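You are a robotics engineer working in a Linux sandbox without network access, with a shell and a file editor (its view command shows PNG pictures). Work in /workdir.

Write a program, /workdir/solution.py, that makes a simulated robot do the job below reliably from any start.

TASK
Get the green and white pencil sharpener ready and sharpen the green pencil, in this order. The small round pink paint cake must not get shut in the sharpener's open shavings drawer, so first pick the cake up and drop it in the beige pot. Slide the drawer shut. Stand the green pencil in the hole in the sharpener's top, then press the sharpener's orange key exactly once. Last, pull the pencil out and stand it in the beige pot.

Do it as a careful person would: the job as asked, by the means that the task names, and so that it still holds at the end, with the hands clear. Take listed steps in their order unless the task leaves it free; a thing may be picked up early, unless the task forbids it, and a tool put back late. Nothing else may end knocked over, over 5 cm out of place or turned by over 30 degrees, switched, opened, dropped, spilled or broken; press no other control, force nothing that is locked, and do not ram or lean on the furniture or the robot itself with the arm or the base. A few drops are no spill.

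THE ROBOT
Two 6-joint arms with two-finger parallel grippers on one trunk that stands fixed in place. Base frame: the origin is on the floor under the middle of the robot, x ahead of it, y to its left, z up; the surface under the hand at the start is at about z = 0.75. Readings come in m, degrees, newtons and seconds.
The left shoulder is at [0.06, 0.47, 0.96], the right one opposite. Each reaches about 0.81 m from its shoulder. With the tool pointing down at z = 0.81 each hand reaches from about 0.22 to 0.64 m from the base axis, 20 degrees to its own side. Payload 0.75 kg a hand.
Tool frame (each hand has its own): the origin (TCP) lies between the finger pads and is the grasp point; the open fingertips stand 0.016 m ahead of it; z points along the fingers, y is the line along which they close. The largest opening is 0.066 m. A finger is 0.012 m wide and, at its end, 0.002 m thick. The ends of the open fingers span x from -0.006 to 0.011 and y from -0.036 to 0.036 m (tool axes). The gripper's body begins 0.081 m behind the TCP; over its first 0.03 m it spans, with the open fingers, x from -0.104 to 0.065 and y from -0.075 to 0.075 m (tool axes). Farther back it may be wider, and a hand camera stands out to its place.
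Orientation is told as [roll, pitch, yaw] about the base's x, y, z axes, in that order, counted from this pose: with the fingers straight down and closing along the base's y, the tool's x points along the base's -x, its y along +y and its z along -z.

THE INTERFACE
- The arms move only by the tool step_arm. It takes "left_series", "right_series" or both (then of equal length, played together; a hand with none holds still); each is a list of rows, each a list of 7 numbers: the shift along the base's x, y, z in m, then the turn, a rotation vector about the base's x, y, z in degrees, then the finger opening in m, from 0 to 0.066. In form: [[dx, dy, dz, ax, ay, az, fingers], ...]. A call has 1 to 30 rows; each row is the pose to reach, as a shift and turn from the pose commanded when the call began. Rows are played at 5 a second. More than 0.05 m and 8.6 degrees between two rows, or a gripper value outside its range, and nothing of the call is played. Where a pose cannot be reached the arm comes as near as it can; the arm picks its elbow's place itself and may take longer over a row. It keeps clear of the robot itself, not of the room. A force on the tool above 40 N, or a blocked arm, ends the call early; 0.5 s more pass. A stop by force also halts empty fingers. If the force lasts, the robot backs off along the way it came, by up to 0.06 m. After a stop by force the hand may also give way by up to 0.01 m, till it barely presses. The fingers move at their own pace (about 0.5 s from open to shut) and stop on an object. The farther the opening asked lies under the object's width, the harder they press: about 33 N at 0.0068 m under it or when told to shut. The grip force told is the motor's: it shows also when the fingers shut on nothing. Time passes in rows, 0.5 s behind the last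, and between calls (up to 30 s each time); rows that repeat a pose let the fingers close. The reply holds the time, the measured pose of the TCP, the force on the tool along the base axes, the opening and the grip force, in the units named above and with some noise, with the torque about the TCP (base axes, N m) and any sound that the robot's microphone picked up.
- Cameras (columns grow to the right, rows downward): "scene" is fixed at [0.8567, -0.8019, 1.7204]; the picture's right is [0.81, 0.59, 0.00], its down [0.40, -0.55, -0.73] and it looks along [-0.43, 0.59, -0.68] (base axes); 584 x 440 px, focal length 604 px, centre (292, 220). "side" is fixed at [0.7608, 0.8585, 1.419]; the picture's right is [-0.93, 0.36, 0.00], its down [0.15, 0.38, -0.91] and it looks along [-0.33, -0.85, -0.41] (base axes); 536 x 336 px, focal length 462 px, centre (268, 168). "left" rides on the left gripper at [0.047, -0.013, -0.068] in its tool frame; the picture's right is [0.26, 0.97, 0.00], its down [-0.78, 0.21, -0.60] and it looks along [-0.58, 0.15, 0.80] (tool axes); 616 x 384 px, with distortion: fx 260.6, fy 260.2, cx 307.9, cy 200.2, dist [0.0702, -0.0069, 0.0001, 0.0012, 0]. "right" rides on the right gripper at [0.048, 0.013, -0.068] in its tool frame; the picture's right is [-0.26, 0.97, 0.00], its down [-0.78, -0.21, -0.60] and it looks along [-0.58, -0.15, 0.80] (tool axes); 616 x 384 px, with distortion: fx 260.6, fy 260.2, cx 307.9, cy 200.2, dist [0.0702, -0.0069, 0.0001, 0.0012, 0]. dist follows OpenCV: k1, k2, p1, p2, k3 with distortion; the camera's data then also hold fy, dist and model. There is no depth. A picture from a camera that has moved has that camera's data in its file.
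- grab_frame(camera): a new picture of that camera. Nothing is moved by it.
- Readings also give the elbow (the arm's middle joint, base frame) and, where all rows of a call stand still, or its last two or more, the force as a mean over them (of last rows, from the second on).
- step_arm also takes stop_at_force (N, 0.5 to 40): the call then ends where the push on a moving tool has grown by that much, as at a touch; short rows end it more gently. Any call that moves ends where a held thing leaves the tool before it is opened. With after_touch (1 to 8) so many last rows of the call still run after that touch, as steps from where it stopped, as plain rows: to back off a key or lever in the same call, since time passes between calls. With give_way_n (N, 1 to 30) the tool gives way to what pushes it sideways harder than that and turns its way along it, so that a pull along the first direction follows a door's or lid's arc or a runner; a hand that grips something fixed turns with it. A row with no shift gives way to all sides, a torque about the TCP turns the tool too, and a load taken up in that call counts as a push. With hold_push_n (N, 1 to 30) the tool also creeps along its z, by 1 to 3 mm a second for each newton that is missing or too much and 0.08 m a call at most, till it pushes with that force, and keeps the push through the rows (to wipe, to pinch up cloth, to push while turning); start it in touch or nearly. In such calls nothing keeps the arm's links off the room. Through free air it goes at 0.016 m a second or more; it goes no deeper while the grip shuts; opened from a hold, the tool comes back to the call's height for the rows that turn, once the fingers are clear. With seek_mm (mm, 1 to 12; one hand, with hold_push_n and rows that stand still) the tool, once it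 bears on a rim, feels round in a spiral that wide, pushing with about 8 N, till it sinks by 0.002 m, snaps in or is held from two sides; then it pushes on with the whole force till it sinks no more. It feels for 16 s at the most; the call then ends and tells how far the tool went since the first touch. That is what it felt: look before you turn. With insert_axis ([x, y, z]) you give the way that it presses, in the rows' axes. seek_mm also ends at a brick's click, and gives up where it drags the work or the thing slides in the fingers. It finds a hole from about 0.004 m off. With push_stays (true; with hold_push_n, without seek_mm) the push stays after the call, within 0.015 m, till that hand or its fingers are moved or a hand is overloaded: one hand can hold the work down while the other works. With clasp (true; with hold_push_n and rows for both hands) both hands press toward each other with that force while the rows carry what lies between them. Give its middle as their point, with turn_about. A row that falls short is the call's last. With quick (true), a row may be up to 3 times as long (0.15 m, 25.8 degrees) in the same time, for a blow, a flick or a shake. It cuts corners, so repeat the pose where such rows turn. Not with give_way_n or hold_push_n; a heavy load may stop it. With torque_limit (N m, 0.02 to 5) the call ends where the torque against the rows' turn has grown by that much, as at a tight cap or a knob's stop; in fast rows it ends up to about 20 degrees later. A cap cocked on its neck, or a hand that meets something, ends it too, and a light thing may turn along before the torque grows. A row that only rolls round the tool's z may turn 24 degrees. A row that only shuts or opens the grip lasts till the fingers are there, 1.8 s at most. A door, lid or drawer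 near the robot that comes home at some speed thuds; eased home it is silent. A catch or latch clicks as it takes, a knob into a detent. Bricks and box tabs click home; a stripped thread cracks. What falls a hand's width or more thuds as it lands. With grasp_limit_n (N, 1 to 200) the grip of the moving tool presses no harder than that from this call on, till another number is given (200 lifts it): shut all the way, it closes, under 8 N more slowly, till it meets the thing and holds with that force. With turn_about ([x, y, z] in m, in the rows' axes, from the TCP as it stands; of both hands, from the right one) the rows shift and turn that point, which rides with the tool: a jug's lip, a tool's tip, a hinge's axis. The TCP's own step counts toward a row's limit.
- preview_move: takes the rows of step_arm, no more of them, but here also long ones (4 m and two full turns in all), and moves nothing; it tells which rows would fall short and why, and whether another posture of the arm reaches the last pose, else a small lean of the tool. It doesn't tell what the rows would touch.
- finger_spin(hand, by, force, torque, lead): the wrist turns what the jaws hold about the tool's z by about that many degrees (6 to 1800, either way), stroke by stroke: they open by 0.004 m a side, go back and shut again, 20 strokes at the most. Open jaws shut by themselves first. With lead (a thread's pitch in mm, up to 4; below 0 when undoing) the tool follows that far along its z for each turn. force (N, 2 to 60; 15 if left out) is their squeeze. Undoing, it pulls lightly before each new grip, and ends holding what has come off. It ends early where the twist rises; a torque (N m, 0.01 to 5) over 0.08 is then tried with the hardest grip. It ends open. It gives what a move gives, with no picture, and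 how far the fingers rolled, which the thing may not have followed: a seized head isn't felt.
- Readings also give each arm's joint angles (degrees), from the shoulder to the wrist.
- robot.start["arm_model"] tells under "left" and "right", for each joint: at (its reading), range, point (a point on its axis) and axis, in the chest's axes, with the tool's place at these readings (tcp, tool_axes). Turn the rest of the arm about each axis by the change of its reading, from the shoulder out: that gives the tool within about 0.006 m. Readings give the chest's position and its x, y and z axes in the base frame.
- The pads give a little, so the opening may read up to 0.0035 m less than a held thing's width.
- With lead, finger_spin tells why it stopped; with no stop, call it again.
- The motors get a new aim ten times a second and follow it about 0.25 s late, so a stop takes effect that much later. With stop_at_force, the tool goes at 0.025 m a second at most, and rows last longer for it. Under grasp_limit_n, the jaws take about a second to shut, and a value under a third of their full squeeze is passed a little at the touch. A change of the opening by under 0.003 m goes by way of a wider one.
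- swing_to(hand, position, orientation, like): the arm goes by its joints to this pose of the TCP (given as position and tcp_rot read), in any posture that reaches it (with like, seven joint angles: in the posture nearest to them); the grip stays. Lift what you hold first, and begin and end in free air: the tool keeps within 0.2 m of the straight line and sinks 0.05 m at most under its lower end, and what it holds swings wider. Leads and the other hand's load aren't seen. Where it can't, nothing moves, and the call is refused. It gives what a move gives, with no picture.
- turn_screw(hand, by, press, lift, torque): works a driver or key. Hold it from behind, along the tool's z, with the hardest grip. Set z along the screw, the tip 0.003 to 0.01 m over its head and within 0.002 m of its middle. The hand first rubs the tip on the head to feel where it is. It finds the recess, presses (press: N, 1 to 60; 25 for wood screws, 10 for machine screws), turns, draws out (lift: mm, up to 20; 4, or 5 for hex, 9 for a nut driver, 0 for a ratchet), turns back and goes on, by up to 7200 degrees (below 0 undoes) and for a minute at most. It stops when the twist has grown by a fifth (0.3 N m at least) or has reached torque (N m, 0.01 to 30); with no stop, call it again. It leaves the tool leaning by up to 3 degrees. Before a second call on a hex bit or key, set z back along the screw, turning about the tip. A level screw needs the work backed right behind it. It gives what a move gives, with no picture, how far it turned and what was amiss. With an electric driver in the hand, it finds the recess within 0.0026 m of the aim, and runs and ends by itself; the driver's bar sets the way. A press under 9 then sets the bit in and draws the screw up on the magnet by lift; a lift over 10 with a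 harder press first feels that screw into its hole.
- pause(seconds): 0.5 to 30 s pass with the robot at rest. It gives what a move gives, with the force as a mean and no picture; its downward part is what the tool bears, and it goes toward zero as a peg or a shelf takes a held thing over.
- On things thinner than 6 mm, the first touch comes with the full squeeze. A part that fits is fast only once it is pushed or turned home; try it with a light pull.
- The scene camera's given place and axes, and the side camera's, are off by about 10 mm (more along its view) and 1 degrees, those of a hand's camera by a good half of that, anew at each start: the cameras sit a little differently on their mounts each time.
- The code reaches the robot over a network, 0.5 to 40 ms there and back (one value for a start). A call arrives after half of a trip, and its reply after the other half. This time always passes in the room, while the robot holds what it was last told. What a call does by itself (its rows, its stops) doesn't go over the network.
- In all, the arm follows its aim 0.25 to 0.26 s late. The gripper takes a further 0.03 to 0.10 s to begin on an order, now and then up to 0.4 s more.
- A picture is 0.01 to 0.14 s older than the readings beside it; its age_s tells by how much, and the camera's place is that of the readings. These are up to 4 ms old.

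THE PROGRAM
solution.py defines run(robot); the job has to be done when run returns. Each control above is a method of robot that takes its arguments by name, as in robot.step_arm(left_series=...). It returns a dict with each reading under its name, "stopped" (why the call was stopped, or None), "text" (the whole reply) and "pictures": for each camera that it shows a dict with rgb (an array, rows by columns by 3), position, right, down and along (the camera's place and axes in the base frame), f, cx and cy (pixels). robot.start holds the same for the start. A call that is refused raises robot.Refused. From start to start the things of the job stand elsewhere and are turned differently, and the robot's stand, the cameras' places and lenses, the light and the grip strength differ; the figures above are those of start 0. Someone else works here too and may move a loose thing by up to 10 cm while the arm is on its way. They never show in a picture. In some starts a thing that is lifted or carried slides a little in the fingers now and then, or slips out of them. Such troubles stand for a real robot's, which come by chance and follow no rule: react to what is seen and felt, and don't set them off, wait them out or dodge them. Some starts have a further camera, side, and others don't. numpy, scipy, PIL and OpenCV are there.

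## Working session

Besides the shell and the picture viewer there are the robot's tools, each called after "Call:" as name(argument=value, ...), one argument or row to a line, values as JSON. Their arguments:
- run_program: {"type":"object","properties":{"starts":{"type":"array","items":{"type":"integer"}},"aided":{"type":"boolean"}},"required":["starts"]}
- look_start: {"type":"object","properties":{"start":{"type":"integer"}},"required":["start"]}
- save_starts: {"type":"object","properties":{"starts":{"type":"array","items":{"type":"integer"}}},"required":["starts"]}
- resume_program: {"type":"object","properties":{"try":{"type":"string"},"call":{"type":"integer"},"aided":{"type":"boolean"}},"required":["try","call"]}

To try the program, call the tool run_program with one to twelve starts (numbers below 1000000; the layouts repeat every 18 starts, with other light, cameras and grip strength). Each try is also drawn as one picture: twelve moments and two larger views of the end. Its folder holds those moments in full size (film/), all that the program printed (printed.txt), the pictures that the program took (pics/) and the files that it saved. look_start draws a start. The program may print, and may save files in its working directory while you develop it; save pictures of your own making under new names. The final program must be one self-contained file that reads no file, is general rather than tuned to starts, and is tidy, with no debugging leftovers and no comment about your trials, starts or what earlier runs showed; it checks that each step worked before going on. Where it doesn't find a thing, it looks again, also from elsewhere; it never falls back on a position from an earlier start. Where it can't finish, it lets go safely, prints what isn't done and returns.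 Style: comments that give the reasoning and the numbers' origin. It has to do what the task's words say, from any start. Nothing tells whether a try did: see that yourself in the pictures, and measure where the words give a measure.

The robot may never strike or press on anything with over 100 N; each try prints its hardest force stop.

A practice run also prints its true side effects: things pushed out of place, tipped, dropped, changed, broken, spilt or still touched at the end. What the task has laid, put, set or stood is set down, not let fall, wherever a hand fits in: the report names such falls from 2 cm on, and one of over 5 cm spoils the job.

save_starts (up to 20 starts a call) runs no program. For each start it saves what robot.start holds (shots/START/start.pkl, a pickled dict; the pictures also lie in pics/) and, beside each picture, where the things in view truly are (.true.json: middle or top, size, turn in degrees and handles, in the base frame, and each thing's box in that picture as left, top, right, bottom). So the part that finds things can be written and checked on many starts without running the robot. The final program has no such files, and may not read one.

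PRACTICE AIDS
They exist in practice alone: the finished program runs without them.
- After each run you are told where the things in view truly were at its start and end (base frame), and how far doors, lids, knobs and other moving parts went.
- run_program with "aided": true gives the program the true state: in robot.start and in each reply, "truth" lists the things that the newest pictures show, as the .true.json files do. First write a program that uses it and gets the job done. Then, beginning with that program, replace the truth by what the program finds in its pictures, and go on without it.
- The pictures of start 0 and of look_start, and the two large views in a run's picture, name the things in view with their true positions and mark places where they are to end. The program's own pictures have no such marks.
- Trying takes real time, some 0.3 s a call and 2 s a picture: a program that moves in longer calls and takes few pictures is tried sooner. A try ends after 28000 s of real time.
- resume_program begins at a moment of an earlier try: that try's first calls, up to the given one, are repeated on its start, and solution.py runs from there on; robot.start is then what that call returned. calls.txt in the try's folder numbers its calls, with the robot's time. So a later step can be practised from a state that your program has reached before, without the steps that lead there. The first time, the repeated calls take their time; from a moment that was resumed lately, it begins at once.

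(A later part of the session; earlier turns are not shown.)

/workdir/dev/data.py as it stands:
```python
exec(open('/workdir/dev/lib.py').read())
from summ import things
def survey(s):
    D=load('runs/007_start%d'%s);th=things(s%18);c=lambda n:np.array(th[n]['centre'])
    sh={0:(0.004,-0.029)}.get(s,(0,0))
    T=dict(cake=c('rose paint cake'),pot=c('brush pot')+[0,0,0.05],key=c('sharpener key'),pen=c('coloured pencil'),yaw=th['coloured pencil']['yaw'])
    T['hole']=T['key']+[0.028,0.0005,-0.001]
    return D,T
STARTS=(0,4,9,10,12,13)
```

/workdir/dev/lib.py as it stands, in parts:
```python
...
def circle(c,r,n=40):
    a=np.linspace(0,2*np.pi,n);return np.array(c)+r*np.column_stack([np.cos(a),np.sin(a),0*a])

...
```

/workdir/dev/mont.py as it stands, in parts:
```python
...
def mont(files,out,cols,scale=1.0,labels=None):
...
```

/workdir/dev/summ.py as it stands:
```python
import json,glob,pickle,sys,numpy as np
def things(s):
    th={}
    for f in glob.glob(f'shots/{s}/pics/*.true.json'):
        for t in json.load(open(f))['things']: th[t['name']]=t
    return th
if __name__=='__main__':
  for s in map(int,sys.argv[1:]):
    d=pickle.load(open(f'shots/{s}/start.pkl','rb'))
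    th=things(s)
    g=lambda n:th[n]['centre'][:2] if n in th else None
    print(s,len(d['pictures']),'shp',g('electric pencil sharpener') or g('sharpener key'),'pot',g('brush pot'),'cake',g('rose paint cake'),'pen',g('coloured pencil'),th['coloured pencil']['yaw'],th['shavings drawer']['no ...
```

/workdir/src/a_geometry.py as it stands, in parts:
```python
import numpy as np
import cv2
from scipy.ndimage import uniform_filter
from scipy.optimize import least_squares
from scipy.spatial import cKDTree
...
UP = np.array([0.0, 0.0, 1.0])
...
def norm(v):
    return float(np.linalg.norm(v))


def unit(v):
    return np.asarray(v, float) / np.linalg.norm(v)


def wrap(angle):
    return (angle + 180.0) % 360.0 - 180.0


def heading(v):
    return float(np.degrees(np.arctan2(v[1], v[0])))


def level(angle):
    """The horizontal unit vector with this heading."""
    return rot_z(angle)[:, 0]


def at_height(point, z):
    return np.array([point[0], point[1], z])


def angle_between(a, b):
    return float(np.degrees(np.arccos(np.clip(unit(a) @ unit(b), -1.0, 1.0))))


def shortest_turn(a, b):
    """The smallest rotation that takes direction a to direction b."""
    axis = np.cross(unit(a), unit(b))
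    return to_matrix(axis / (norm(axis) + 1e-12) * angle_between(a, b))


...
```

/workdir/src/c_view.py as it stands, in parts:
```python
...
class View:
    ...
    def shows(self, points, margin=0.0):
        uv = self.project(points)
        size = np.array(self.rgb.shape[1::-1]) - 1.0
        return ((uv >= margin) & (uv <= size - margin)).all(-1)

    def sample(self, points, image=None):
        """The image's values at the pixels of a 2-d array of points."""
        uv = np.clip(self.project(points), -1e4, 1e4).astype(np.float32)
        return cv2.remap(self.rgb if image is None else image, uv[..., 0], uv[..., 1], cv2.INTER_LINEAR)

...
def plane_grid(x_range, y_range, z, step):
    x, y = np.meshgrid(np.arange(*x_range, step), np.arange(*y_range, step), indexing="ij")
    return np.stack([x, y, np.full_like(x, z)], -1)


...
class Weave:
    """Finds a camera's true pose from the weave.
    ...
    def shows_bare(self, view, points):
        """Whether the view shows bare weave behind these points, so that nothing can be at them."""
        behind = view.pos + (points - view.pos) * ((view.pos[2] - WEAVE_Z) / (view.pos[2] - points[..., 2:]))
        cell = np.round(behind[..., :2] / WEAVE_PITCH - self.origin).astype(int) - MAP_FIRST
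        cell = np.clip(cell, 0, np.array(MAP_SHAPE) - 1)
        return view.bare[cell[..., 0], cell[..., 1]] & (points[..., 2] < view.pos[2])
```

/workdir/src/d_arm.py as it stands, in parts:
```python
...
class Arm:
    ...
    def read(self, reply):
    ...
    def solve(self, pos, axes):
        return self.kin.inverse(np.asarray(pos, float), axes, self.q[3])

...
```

View /workdir/dev/m1.png

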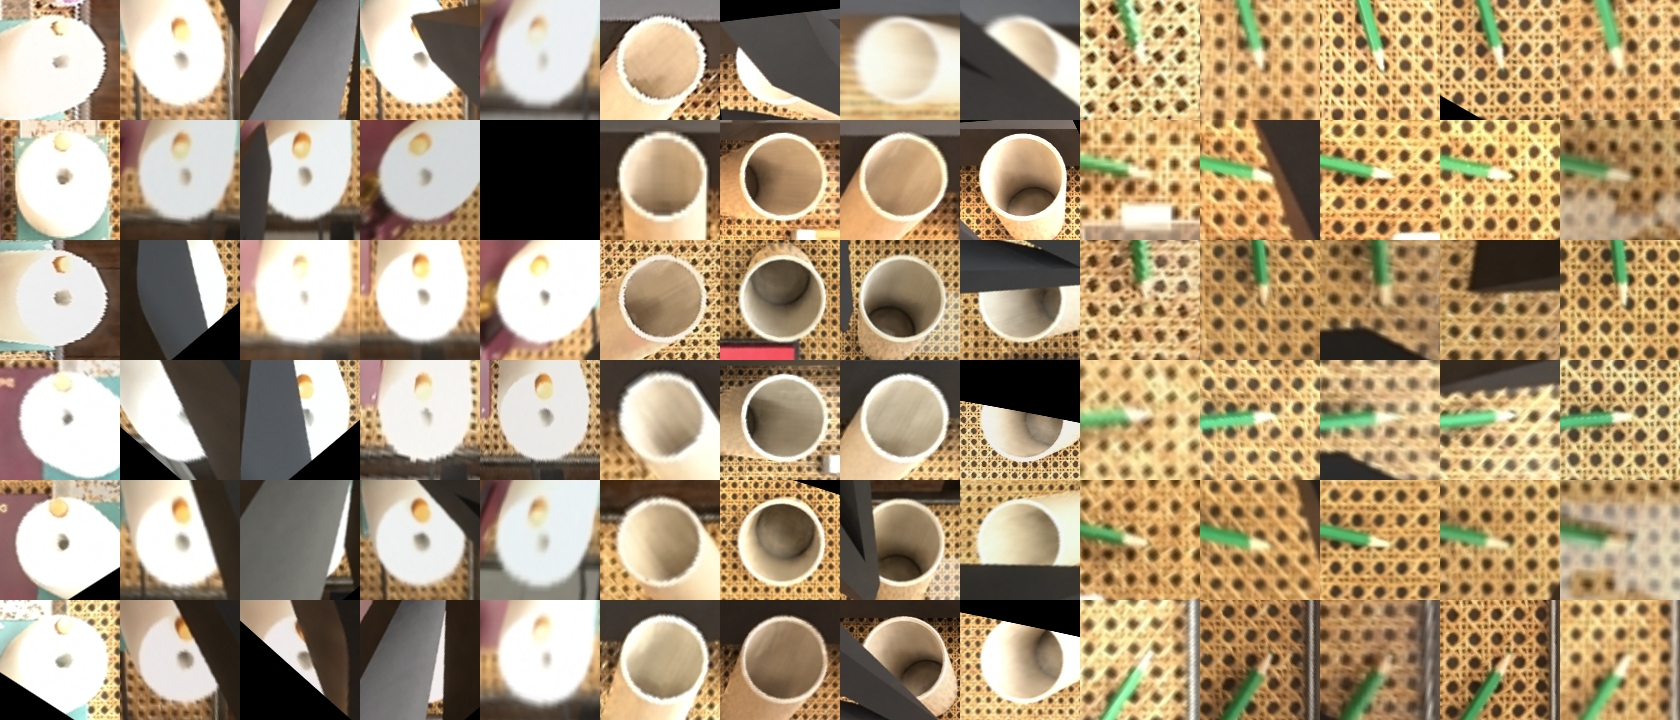

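```bash
cd /workdir; cat > src/e_find.py <<'E'


# ----------------------------------------------------------------------------
# Finding the things. Their sizes are measured on the things themselves.
# ----------------------------------------------------------------------------
TABLE = 0.75
WORK_LOW, WORK_HIGH = np.array([0.14, -0.52, TABLE]), np.array([0.80, 0.28, 1.15])   # what the hands can reach

CAKE_RADIUS, CAKE_HEIGHT, PAINT_RADIUS = 0.021, 0.012, 0.018      # the paint lies in a white pan
POT_RADIUS, POT_INNER, POT_RIM, POT_FLOOR = 0.040, 0.036, 0.850, 0.759
PENCIL_LENGTH, PENCIL_RADIUS, PENCIL_CONE = 0.170, 0.0035, 0.014  # green but for the bare wood cone
SHARPENER_TOP, HOLE_BOTTOM, HOLE_RADIUS = 0.866, 0.823, 0.0055
KEY_OFFSET, KEY_TOP, KEY_TRAVEL = 0.028, 0.872, 0.003             # the key is on the drawer's side of the hole
TAB_END, TAB_LENGTH, TAB_TOP = 0.063, 0.012, 0.783                # the shut drawer's white tab, from the hole

Pencil = namedtuple("Pencil", "tip along")      # `along` points from the tip to the blunt end


def in_workspace(points):
    return ((points > WORK_LOW) & (points < WORK_HIGH)).all(-1)


def channels(view):
    return np.moveaxis(view.rgb.astype(np.float32), -1, 0)


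def nearest_to_rays(origins, rays):
    across = np.eye(3) - rays[:, :, None] * rays[:, None, :]
    return np.linalg.solve(across.sum(0) + 1e-9 * np.eye(3), (across @ origins[..., None]).sum(0))[:, 0]


# -- the cake ------------------------------------------------------------------
def pinkness(view):
    red, green, blue = channels(view)
    return (np.minimum(red, blue) - green) / (red + 20.0)     # paint 0.3 to 0.4; the red ink pad is under 0.15


def whiteness(view):
    red, _, blue = channels(view)
    return blue / np.percentile(blue, 99.5) * (blue > 0.8 * red)


def round_spots(view, image, least):
    """The ray and the solid angle of each whole, elliptic patch in which the image exceeds `least`."""
    spots = []
    for outline in cv2.findContours((image > least).astype(np.uint8), cv2.RETR_EXTERNAL, cv2.CHAIN_APPROX_NONE)[0]:
        if len(outline) < 16 or outline.min() == 0 or (outline.max(0) + 1 >= image.shape[::-1]).any():
            continue
        rays = view.rays(outline[:, 0])
        ray = unit(rays.mean(0))
        flat = (rays / (rays @ ray)[:, None] @ shortest_turn(UP, ray))[:, :2].astype(np.float32) * view.f
        middle, size, _ = cv2.fitEllipse(flat)
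        if abs(cv2.contourArea(flat) / (np.pi / 4.0 * size[0] * size[1] + 1e-9) - 1.0) < 0.06:
            # The outline runs through the middle of the outermost pixels.
            spots.append((shortest_turn(UP, ray) @ unit([*middle, view.f]),
                          np.pi / 4.0 * (size[0] + 0.7) * (size[1] + 0.7) / view.f ** 2))
    return spots


def find_cake(views, height=None):
    """The middle of the cake's top: from two pictures or more, or from one if its height is known.

    A cake that has fallen on its face shows its white pan instead of the paint.
    """
    for colour, least, radius in ((pinkness, 0.17, PAINT_RADIUS), (whiteness, 0.75, CAKE_RADIUS)):
        spots = [(view.pos, *spot) for view in views for spot in round_spots(view, colour(view), least)]
        if not spots:
            continue
        origins, rays, angles = (np.array(column) for column in zip(*spots))
        if height is None:
            guesses = [nearest_to_rays(origins[[a, b]], rays[[a, b]]) for a in range(len(spots)) for b in range(a)
                       if norm(origins[a] - origins[b]) > 0.05]
        else:
            guesses = origins + rays * ((height - origins[:, 2:]) / np.minimum(rays[:, 2:], -0.02))
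        best = np.zeros(len(spots), bool)
        for top in guesses:
            distance = np.linalg.norm(top - origins, axis=1)
            size = np.sqrt(angles * distance ** 2 / (np.pi * np.abs(rays[:, 2]) + 1e-9)) / radius
            agree = (np.linalg.norm(np.cross(top - origins, rays), axis=1) < 0.003) & (np.abs(size - 1.0) < 0.2)
            if in_workspace(top) and top[2] < POT_RIM and agree.sum() > best.sum():
                best, found = agree, top
        if height is not None and best.any():
            return found
        if best.sum() >= 2:
            return nearest_to_rays(origins[best], rays[best])
    return None


# -- the pot and the sharpener: circles at known heights -------------------------
def rings(flat, radius, count=24):
    """For each pixel, the values at `count` places on a circle round it."""
    shifts = radius * np.array([level(angle)[:2] for angle in np.arange(count) * 360.0 / count])
    return np.array([cv2.warpAffine(flat, np.column_stack([np.eye(2), shift]), flat.shape[::-1],
                                    borderValue=np.nan) for shift in shifts])


def find_circle(views, z, score, least):
    """The place at height z with the best score(flat picture, its step), summed over the pictures."""
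    low, high, centre = WORK_LOW - 0.045, WORK_HIGH + 0.045, None
    for step in (0.002, 0.0005):
        grid = plane_grid((low[0], high[0]), (low[1], high[1]), z, step)
        total = np.zeros(grid.shape[:2], np.float32)
        for view in views:
            blue = channels(view)[2]        # the weave is orange, so pale things stand out best in blue
            flat = np.where(view.shows(grid), view.sample(grid, blue / np.percentile(blue, 99.5)), np.nan)
            total += np.maximum(score(flat.astype(np.float32), step), 0.0) ** 2
        if centre is not None:
            total = cv2.GaussianBlur(total, (0, 0), 1.5) * (np.abs(grid - centre).max(-1) < 0.005)
        centre = grid[np.unravel_index(total.argmax(), total.shape)]
        low, high = centre - 0.05, centre + 0.05
        if step == 0.002 and total.max() < least:
            return None
    return centre


def brighter(outer, inner):
    """The share of a circle on which one ring is clearly brighter than the other, less the opposite."""
    return np.nan_to_num(np.clip((outer - inner) / (0.08 * (outer + 0.05)), -1.0, 1.0)).mean(0)


def find_pot(views):
    """The middle of the pot's rim, which is paler than the wall inside it and what lies outside it."""
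    def score(flat, step):
        rim = rings(flat, (POT_RADIUS + POT_INNER) / 2.0 / step)
        return np.minimum(brighter(rim, rings(flat, (POT_INNER - 0.003) / step)),
                          brighter(rim, rings(flat, (POT_RADIUS + 0.003) / step)) + 0.3)

    return find_circle(views, POT_RIM, score, POT_LEAST)


def find_hole(views):
    """The middle of the sharpener's hole: a grey spot with nothing but white for 2 cm round it."""
    def score(flat, step):
        white = np.minimum(*((rings(flat, radius / step) > 0.7).mean(0) for radius in (0.010, 0.018)))
        spot = brighter(rings(flat, (HOLE_RADIUS + 0.002) / step), rings(flat, (HOLE_RADIUS - 0.002) / step))
        return spot * np.clip((white - 0.7) / 0.2, 0.0, 1.0)

    return find_circle(views, SHARPENER_TOP, score, HOLE_LEAST)

POT_LEAST=HOLE_LEAST=0.0


def find_key(views, hole):
    """The horizontal direction from the hole to the orange key, which is the way the drawer opens."""
    angles = np.arange(0.0, 360.0, 1.0)
    ways = np.array([level(angle) for angle in angles])
    points = at_height(hole, KEY_TOP - 0.003) + ways[:, None] * (KEY_OFFSET + np.linspace(-0.004, 0.004, 5))[:, None]
    total = np.zeros(len(angles))
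    for view in views:
        red, _, blue = channels(view)
        orange = view.sample(points, np.clip((red - blue) / (red + 1.0) - 0.1, 0.0, 0.2) * (red > 0.6 * red.max()))
        if np.median(view.sample(points, whiteness(view))) > 0.7:
            total += orange.mean(1)
    total = uniform_filter(total, 28, mode="wrap")      # the key spans 28 degrees
    return ways[total.argmax()] if total.max() > 0.05 else None


def find_drawer(views, hole, front):
    """How far the drawer stands out, and the direction `front` made more exact; by its white tab."""
    out = np.arange(0.04, 0.14, 0.0005)
    side = np.arange(-0.03, 0.0301, 0.0005)
    grid = at_height(hole, TAB_TOP) + out[:, None, None] * front + side[:, None] * np.cross(UP, front)
    total = np.zeros(grid.shape[:2])
    length, half = int(TAB_LENGTH / 0.0005), 26     # the tab is 0.026 m wide
    for view in views:
        white = np.clip(view.sample(grid, whiteness(view)), 0.3, 0.8) - 0.3
        tab = np.roll(uniform_filter(white, (length - 4, 2 * half - 4)), length // 2, 0)
        before = np.roll(uniform_filter(white, (8, 2 * half - 4)), -6, 0)
        beside = np.roll(uniform_filter(white, (length - 4, 8)), length // 2, 0)
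        beside = np.maximum(np.roll(beside, half + 6, 1), np.roll(beside, -half - 6, 1))
        total += np.maximum(2.0 * tab - before - beside, 0.0) ** 2 * view.shows(grid, 3)
    total *= ((out > TAB_END - 0.006) & (out < TAB_END + 0.062))[:, None] & (np.abs(side) < 0.012)
    i, j = np.unravel_index(total.argmax(), total.shape)
    if total[i, j] < 0.25:
        return None
    return out[i] - TAB_END, unit(at_height(grid[i, j] - hole, 0.0)), total[i,j]


# -- the pencil ------------------------------------------------------------------
GREEN = 0.22        # greenness of the pencil is 0.3 to 0.6, that of the teal sharpener under 0.2


def greenness(view):
    red, green, blue = channels(view)
    return np.maximum(green - np.maximum(red, blue), 0.0) / (green + 20.0)


def green_points(views, images):
    """Points in space that are green in two pictures or more, with the number of pictures."""
    masks = [(image > GREEN).astype(np.uint8) for image in images]
    points, votes = [], []
    for view, mask in zip(views, masks):
        inside = cv2.distanceTransform(mask, cv2.DIST_L2, 3)
        ridge = np.argwhere((inside > 0) & (inside >= cv2.dilate(inside, np.ones((3, 3)))))[:, ::-1]
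        if len(ridge) == 0:
            continue
        rays = view.rays(ridge[::len(ridge) // 40 + 1])
        tries = view.pos + rays[:, None] * np.arange(1.5, 0.05, -0.002)[:, None]     # of equals, the lowest wins
        within, count = in_workspace(tries), np.zeros(tries.shape[:2])
        if not within.any():
            continue
        for other, other_mask in zip(views, masks):
            if norm(other.pos - view.pos) > 0.04:
                count += other.sample(tries, other_mask) * within
        points += list(tries[np.arange(len(rays)), count.argmax(1)][count.max(1) > 0])
        votes += list(count.max(1)[count.max(1) > 0])
    return np.array(points), np.array(votes)


def fit_green_line(views, images, middle, along):
    """Moves a line onto the middle of the green stripe in all pictures; None if they do not fix it."""
    stations, offsets = np.arange(-0.1, 0.1, 0.005), np.linspace(-0.01, 0.01, 41)
    origins, rays, normals = [], [], []
    for view, image in zip(views, images):
        normal = unit(np.cross(along, middle - view.pos))
        grid = middle + stations[:, None, None] * along + offsets[:, None] * normal
        green = view.sample(grid, image)
        weight = np.clip(green - 0.3 * GREEN, 0.0, 0.7 * GREEN)
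        width = weight.sum(1) / (0.7 * GREEN) * (offsets[1] - offsets[0])
        whole = view.shows(grid).all(1) & (green.max(1) > GREEN) & (width > 0.004) & (width < 0.011)
        if whole.sum() >= 4:
            centres = (grid * weight[..., None]).sum(1)[whole] / weight.sum(1)[whole, None]
            origins += [view.pos] * len(centres)
            rays += list(centres - view.pos)
            normals.append(normal)
    if len(normals) < 2 or np.abs(np.array(normals) @ np.array(normals).T).min() > np.cos(np.radians(15.0)):
        return None
    across = shortest_turn(UP, along)[:, :2]

    def misses(x):
        normal = np.cross(rays, along + across @ x[2:])
        distance = ((np.array(origins) - middle - across @ x[:2]) * normal).sum(1) / np.linalg.norm(normal, axis=1)
        return distance / 0.0004

    x = least_squares(misses, np.zeros(4), loss="cauchy", x_scale=[0.001, 0.001, 0.01, 0.01]).x
    return middle + across @ x[:2], unit(along + across @ x[2:])


def find_green_stick(views):
    """The two ends of as much of the pencil's green as can be seen, wherever it is."""
    images = [greenness(view) for view in views]
    points, votes = green_points(views, images)
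    if len(points) < 10:
        return None
    random, best = np.random.default_rng(0), np.zeros(len(points), bool)
    for a, b in random.choice(points, (300, 2), p=votes / votes.sum()):
        if norm(a - b) > 0.03:
            near = np.linalg.norm(np.cross(points - a, unit(b - a)), axis=1) < 0.005
            near &= np.linalg.norm(points - a, axis=1) < PENCIL_LENGTH
            best = near if votes[near].sum() > votes[best].sum() else best
    if best.sum() < 8:
        return None
    line = points[best].mean(0), np.linalg.svd(points[best] - points[best].mean(0), full_matrices=False)[2][0]
    for _ in range(3):
        line = line and fit_green_line(views, images, *line)
    if line is None:
        return None
    axis = line[0] + np.arange(-0.17, 0.17, 0.001)[:, None] * line[1]
    # A picture taken along the pencil smears its ends, so it does not count here.
    green = [view.sample(axis[None], image)[0] * (20.0 < angle_between(line[0] - view.pos, line[1]) < 160.0)
             for view, image in zip(views, images)]
    # Fingers may hide up to 4 cm of it.
    runs = label(binary_closing(binary_opening(np.max(green, 0) > GREEN, np.ones(3)), np.ones(41)))[0]
    if not runs.any():
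        return None
    ends = axis[runs == np.bincount(runs)[1:].argmax() + 1][[0, -1]]
    return ends if 0.05 < norm(ends[1] - ends[0]) < PENCIL_LENGTH else None


def cone_score(views, end, outward):
    """How much paler it is just beyond this end of the green than to either side, summed over pictures."""
    total = 0.0
    for view in views:
        beside = unit(np.cross(outward, end - view.pos))
        grid = end + np.linspace(0.002, 0.008, 7)[:, None, None] * outward + np.arange(-9, 10)[:, None] * 0.001 * beside
        if view.shows(grid).all() and view.sample(np.array([[end - 0.004 * outward]]), greenness(view))[0, 0] > GREEN:
            blue = np.log(view.sample(grid, channels(view)[2]) + 20.0)
            total += blue[:, 8:11].mean() - np.percentile(np.c_[blue[:, :5], blue[:, -5:]], 70)
    return total


def find_pencil(views):
    """The pencil where all of it is in sight."""
    ends = find_green_stick(views)
    if ends is None or abs(norm(ends[1] - ends[0]) - (PENCIL_LENGTH - PENCIL_CONE)) > 0.01:
        return None
    along = unit(ends[1] - ends[0])
    first = cone_score(views, ends[0], -along) - cone_score(views, ends[1], along)
    if abs(first) < 0.5:
        return None
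    along *= np.sign(first)
    return Pencil(ends.mean(0) - along * (PENCIL_LENGTH + PENCIL_CONE) / 2.0, along)
E
python3 - <<'E'
s=open('/workdir/src/a_geometry.py').read()
s=s.replace("import numpy as np\nimport cv2\nfrom scipy.ndimage import uniform_filter\n","from collections import namedtuple\n\nimport cv2\nimport numpy as np\nfrom scipy.ndimage import binary_closing, binary_opening, distance_transform_edt, label, uniform_filter\n")
open('/workdir/src/a_geometry.py','w').write(s)
E
cat > dev/t19.py <<'E'
exec(open('/workdir/dev/data.py').read())
mm=lambda x:np.round(np.asarray(x)*1e3,1)
for s in STARTS:
    D,T=survey(s);V=D['views'];t=[time.time()]
    c=find_cake(V);t+=[time.time()];p=find_pot(V);t+=[time.time()];h=find_hole(V);t+=[time.time()];k=find_key(V,h);d=find_drawer(V,h,k);t+=[time.time()];e=find_green_stick(V);t+=[time.time()];pe=find_pencil(V)
    off=at_height(c-T['cake'],0)
    print(s,'off',mm(off),'cakez',mm(c[2]),'pot',mm(p-T['pot']-off),'hole',mm(h-T['hole']-off),'key',round(heading(-k),1),'drawer',d and (mm(d[0]),round(heading(-d[1]),1),d[2].round(2)),np.diff(t).round(1))
    al=unit(e[1]-e[0]);print('   len',mm(norm(e[1]-e[0])),'cone',round(cone_score(V,e[0],-al),2),round(cone_score(V,e[1],al),2),pe and (mm(pe.tip-off-T['pen']-0.085*level(T['yaw'])),round(wrap(heading(-pe.along)-T['yaw']),1),round(pe.along[2],3)))
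E
python3 dev/t19.py | sed 's/np.float64//g;s/array//g'
```

```text
0 off [  5.6 -29.4   0. ] cakez 760.5 pot [-0.1  1.4 -0. ] hole [-0.1  1.9  0. ] key 7.0 drawer ((60.0), 2.8, (4.13)) [0.1 5.5 5.5 0.3 0.5]
   len 152.0 cone -0.69 4.31 (([-1.8, -0.3,  1. ]), -0.1, (-0.0))
4 off [10.8 -5.1  0. ] cakez 760.7 pot [ 0.2  0.6 -0. ] hole [0.2 1.1 0. ] key 6.0 drawer ((59.0), 2.5, (4.15)) [0.1 5.3 5.  0.3 0.5]
   len 153.0 cone -1.05 3.35 (([-0.7, -3.2,  0.6]), 0.1, (0.001))
9 off [-1.  -1.7  0. ] cakez 761.2 pot [ 0.   1.2 -0. ] hole [-0.5  1.7  0. ] key 7.0 drawer ((58.0), 3.0, (3.26)) [0.  4.9 4.8 0.3 0.5]
   len 152.0 cone -1.6 2.09 (([-2.8, -0.2,  1.1]), 0.0, (-0.003))
10 off [-2.   3.4  0. ] cakez 760.7 pot [ 0.   1.1 -0. ] hole [-1.   2.6  0. ] key 8.0 drawer ((58.5), 3.3, (3.55)) [0.  5.  5.1 0.3 0.5]
   len 153.0 cone -1.7 3.2 (([-0.6, -2.8,  1.4]), 0.5, (-0.007))
12 off [-3.2 -0.6  0. ] cakez 761.3 pot [ 0.2  1.6 -0. ] hole [-0.3  2.6  0. ] key 8.0 drawer ((59.5), 3.3, (3.03)) [0.  4.9 5.2 0.3 0.5]
   len 153.0 cone -1.1 3.51 (([-0.8, -2.4,  1. ]), -0.2, (-0.0))
13 off [5.3 1.4 0. ] cakez 760.7 pot [ 0.2  1.1 -0. ] hole [1.7 1.1 0. ] key 7.0 drawer ((60.5), 1.9, (3.09)) [0.  5.  4.9 0.3 0.5]
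   len 143.0 cone 1.9 -0.97 None
```

```bash
cd /workdir; python3 - <<'E'
s=open('/workdir/src/e_find.py').read()
a=s.index("def rings(");b=s.index("def find_key")
s=s[:a]+'''def rings(flat, radius, count=24):
    """For each pixel, the values at `count` places on a circle round it."""
    pad = int(radius) + 1
    wide = np.pad(flat, pad, constant_values=np.nan)
    corners = pad + np.round([radius * level(angle)[:2] for angle in np.arange(count) * 360.0 / count]).astype(int)
    return np.array([wide[i:i + flat.shape[0], j:j + flat.shape[1]] for i, j in corners])


def brighter(flat, step, bright, dark, contrast=0.08):
    """The share of a circle on which the ring of one radius is brighter than the other, less the opposite."""
    first, second = rings(flat, bright / step), rings(flat, dark / step)
    return np.nan_to_num(np.clip((first - second) / (contrast * (first + 0.05)), -1.0, 1.0)).mean(0)


def best_place(views, z, score, step, near=None, within=0.006):
    """The place at height z with the best score(flat picture, step) over all pictures, and that score."""
    low, high = (WORK_LOW - 0.04, WORK_HIGH + 0.04) if near is None else (near - within - 0.045, near + within + 0.045)
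    grid = plane_grid((low[0], high[0]), (low[1], high[1]), z, step)
    total = np.zeros(grid.shape[:2], np.float32)
    for view in views:
        blue = channels(view)[2]        # the weave is orange, so pale things stand out best in blue
        flat = np.where(view.shows(grid), view.sample(grid, blue / np.percentile(blue, 99.5)), np.nan)
        total += np.maximum(score(flat.astype(np.float32), step), 0.0) ** 2
    if near is not None:
        total *= np.abs(grid - near).max(-1) <= within
    return grid[np.unravel_index(total.argmax(), total.shape)], total.max()


def find_pot(views, near=None):
    """The middle of the pot's rim, which is paler than the wall inside it and most that lies outside."""
    def rim(flat, step):
        radius = (POT_RADIUS + POT_INNER) / 2.0
        return np.minimum(brighter(flat, step, radius, radius - 0.005), brighter(flat, step, radius, radius + 0.005) + 0.3)

    place, score = best_place(views, POT_RIM, rim, 0.0015, near)
    print('pot',round(score,2),end=' ')
    return best_place(views, POT_RIM, rim, 0.0007, place)[0] if score > POT_LEAST else None


def find_hole(views, near=None):
    """The middle of the sharpener's top: a grey spot with nothing but white for 2 cm round it."""
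    def spot(flat, step):
        white = np.minimum(*((rings(flat, radius / step) > 0.7).mean(0) for radius in (0.010, 0.018)))
        return brighter(flat, step, HOLE_RADIUS + 0.002, HOLE_RADIUS - 0.002) * np.clip((white - 0.7) / 0.2, 0.0, 1.0)

    # The lit side of the hole is as white as the top, so the top's edge tells the middle better.
    def edge(flat, step):
        return brighter(flat, step, TOP_RADIUS - 0.001, TOP_RADIUS + 0.001, contrast=0.5)

    place, score = best_place(views, SHARPENER_TOP, spot, 0.0015, near)
    print('hole',round(score,2),end=' ')
    return best_place(views, SHARPENER_TOP, edge, 0.0004, place)[0] if score > HOLE_LEAST else None

POT_LEAST=HOLE_LEAST=0.0


'''+s[b:]
s=s.replace("SHARPENER_TOP, HOLE_BOTTOM, HOLE_RADIUS = 0.866, 0.823, 0.0055","SHARPENER_TOP, TOP_RADIUS, HOLE_BOTTOM, HOLE_RADIUS = 0.866, 0.038, 0.823, 0.0055")
s=s.replace("0.170, 0.0035, 0.014  #","0.170, 0.0035, 0.0175  #")
a=s.index("def find_pencil")
s=s[:a]+'''def find_pencil(views):
    """The pencil, where its cone is in sight."""
    ends = find_green_stick(views)
    if ends is None or norm(ends[1] - ends[0]) < 0.1:
        return None
    scores = [cone_score(views, ends[k], unit(ends[k] - ends[1 - k])) for k in (0, 1)]
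    k = int(np.argmax(scores))
    if scores[k] < 0.5 or scores[k] - scores[1 - k] < 1.0:      # the cone scores about 0.4 a picture, weave -0.1
        return None
    along = unit(ends[1 - k] - ends[k])
    return Pencil(ends[k] - along * PENCIL_CONE, along)
'''
open('/workdir/src/e_find.py','w').write(s)
E
python3 dev/t19.py | sed 's/np.float64//g;s/array//g'
cat > dev/t20.py <<'E'
exec(open('/workdir/dev/data.py').read())
for s in STARTS[:3]:
    D,T=survey(s);V=D['views'];h=find_hole(V)
    print([ (r,round(float(best_place(V,z,lambda f,st:brighter(f,st,r-0.001,r+0.001,0.5),0.0004,at_height(h,z))[1]),2)) for z in(0.866,) for r in(0.037,0.0375,0.038,0.0385,0.039)])
    for v in V:find_pot([v]);find_hole([v]);print(end='| ')
    print()
    p=find_pot(V);print([ (z,round(float(best_place(V,z,lambda f,st:brighter(f,st,0.038,0.034,0.3),0.0007,at_height(p,z))[1]),2)) for z in(0.847,0.85,0.853)])
E
python3 dev/t20.py
```

```text
pot 1.85 hole 3.54 0 off [  5.6 -29.4   0. ] cakez 760.5 pot [-0.2  2.  -0. ] hole [-1.2  0.1  0. ] key 4.0 drawer ((58.5), 1.6, (4.14)) [0.1 5.6 4.  0.3 0.5]
   len 152.0 cone -0.69 4.31 (([-0.3,  0.1,  1. ]), -0.1, (-0.0))
pot 5.85 hole 4.0 4 off [10.8 -5.1  0. ] cakez 760.7 pot [-0.1  1.  -0. ] hole [-0.8  0.1  0. ] key 4.0 drawer ((58.0), 1.9, (4.19)) [0.  5.3 4.1 0.3 0.5]
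   len 153.0 cone -1.05 3.35 (([-0.2, -1.3,  0.6]), 0.1, (0.001))
pot 5.04 hole 3.71 9 off [-1.  -1.7  0. ] cakez 761.2 pot [ 0.6  2.7 -0. ] hole [-0.6 -0.5  0. ] key 3.0 drawer ((58.5), 1.6, (3.23)) [0.  5.3 4.1 0.3 0.5]
   len 152.0 cone -1.6 2.09 (([-1.3, -0.1,  1.1]), 0.0, (-0.003))
pot 5.58 hole 4.0 10 off [-2.   3.4  0. ] cakez 760.7 pot [-0.4  1.2 -0. ] hole [-1.9  0.   0. ] key 3.0 drawer ((58.0), 1.8, (3.58)) [0.  5.4 4.1 0.3 0.5]
   len 153.0 cone -1.7 3.2 (([-0.8, -0.8,  1.4]), 0.5, (-0.007))
pot 4.11 hole 4.99 12 off [-3.2 -0.6  0. ] cakez 761.3 pot [-0.7  1.9 -0. ] hole [-0.4  0.1  0. ] key 3.0 drawer ((60.0), 1.8, (3.03)) [0.  5.5 4.1 0.3 0.5]
   len 153.0 cone -1.1 3.51 (([-0.3, -0.4,  1. ]), -0.2, (-0.0))
pot 4.98 hole 3.92 13 off [5.3 1.4 0. ] cakez 760.7 pot [ 1.5  1.7 -0. ] hole [-0.3 -0.7  0. ] key 4.0 drawer ((58.5), 0.9, (3.15)) [0.  5.2 4.  0.3 0.4]
   len 143.0 cone 1.9 -0.97 (([ 2.6, -2.2,  0.8]), 0.4, (0.0))
hole 3.54 [(0.037, 0.51), (0.0375, 0.55), (0.038, 0.68), (0.0385, 0.6), (0.039, 0.53)]
pot 1.0 hole 1.0 | pot 0.38 hole 1.0 | pot 0.35 hole 0.01 | pot 0.35 hole 0.02 | pot 0.32 hole 0.01 | pot 0.31 hole 0.42 | pot 0.43 hole 0.2 | pot 0.32 hole 1.0 | pot 0.32 hole 0.56 | pot 0.35 hole 0.37 | pot 0.34 hole 0.04 | pot 0.33 hole 0.78 | 
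pot 1.85 [(0.847, 0.81), (0.85, 1.03), (0.853, 0.78)]
hole 4.0 [(0.037, 0.45), (0.0375, 0.51), (0.038, 0.64), (0.0385, 0.61), (0.039, 0.61)]
pot 1.0 hole 1.0 | pot 0.33 hole 0.04 | pot 1.0 hole 0.02 | pot 1.0 hole 0.0 | pot 0.86 hole 0.03 | pot 0.34 hole 0.44 | pot 0.45 hole 0.05 | pot 0.37 hole 1.0 | pot 0.93 hole 0.0 | pot 0.88 hole 0.06 | pot 0.42 hole 1.0 | pot 0.32 hole 1.0 | 
pot 5.85 [(0.847, 3.23), (0.85, 4.41), (0.853, 1.47)]
hole 3.71 [(0.037, 0.57), (0.0375, 0.62), (0.038, 0.75), (0.0385, 0.66), (0.039, 0.6)]
pot 1.0 hole 1.0 | pot 1.0 hole 0.06 | pot 1.0 hole 0.0 | pot 1.0 hole 0.0 | pot 0.36 hole 0.0 | pot 0.34 hole 0.15 | pot 0.35 hole 0.0 | pot 0.37 hole 1.0 | pot 0.46 hole 0.02 | pot 0.36 hole 0.19 | pot 0.31 hole 1.0 | pot 0.51 hole 1.0 | 
pot 5.04 [(0.847, 3.78), (0.85, 4.35), (0.853, 2.28)]
```

```bash
cd /workdir; cat > dev/t21.py <<'E'
exec(open('/workdir/dev/data.py').read())
ims=[]
for s in STARTS:
    D,T=survey(s);V=D['views'];W=Weave();W.origin=D['weave']
    g=np.stack(np.meshgrid(np.arange(0.18,0.8,0.01),np.arange(-0.6,0.3,0.01),np.arange(0.76,0.905,0.01),indexing='ij'),-1)
    solid=~np.any([W.shows_bare(v,g) for v in V if v.located],0)
    solid=binary_opening(solid,np.ones((2,2,1)))
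    h=(solid*np.arange(1,solid.shape[2]+1)).max(2)
    im=cv2.applyColorMap((h*17).astype(np.uint8),cv2.COLORMAP_JET);im=cv2.resize(im,None,fx=6,fy=6,interpolation=0)
    for P in(T['cake'],T['pot'],T['hole'],T['hole']+[-0.009,-0.12,0],T['hole']+[-0.164,-0.34,0]):cv2.circle(im,(int((P[1]+0.605)*600),int((P[0]-0.175)*600)),8,(255,255,255),2)
    ims.append(im)
mont(ims,'dev/m1.png',3,1)
E
python3 dev/t21.py
```

```text
(no output)
```

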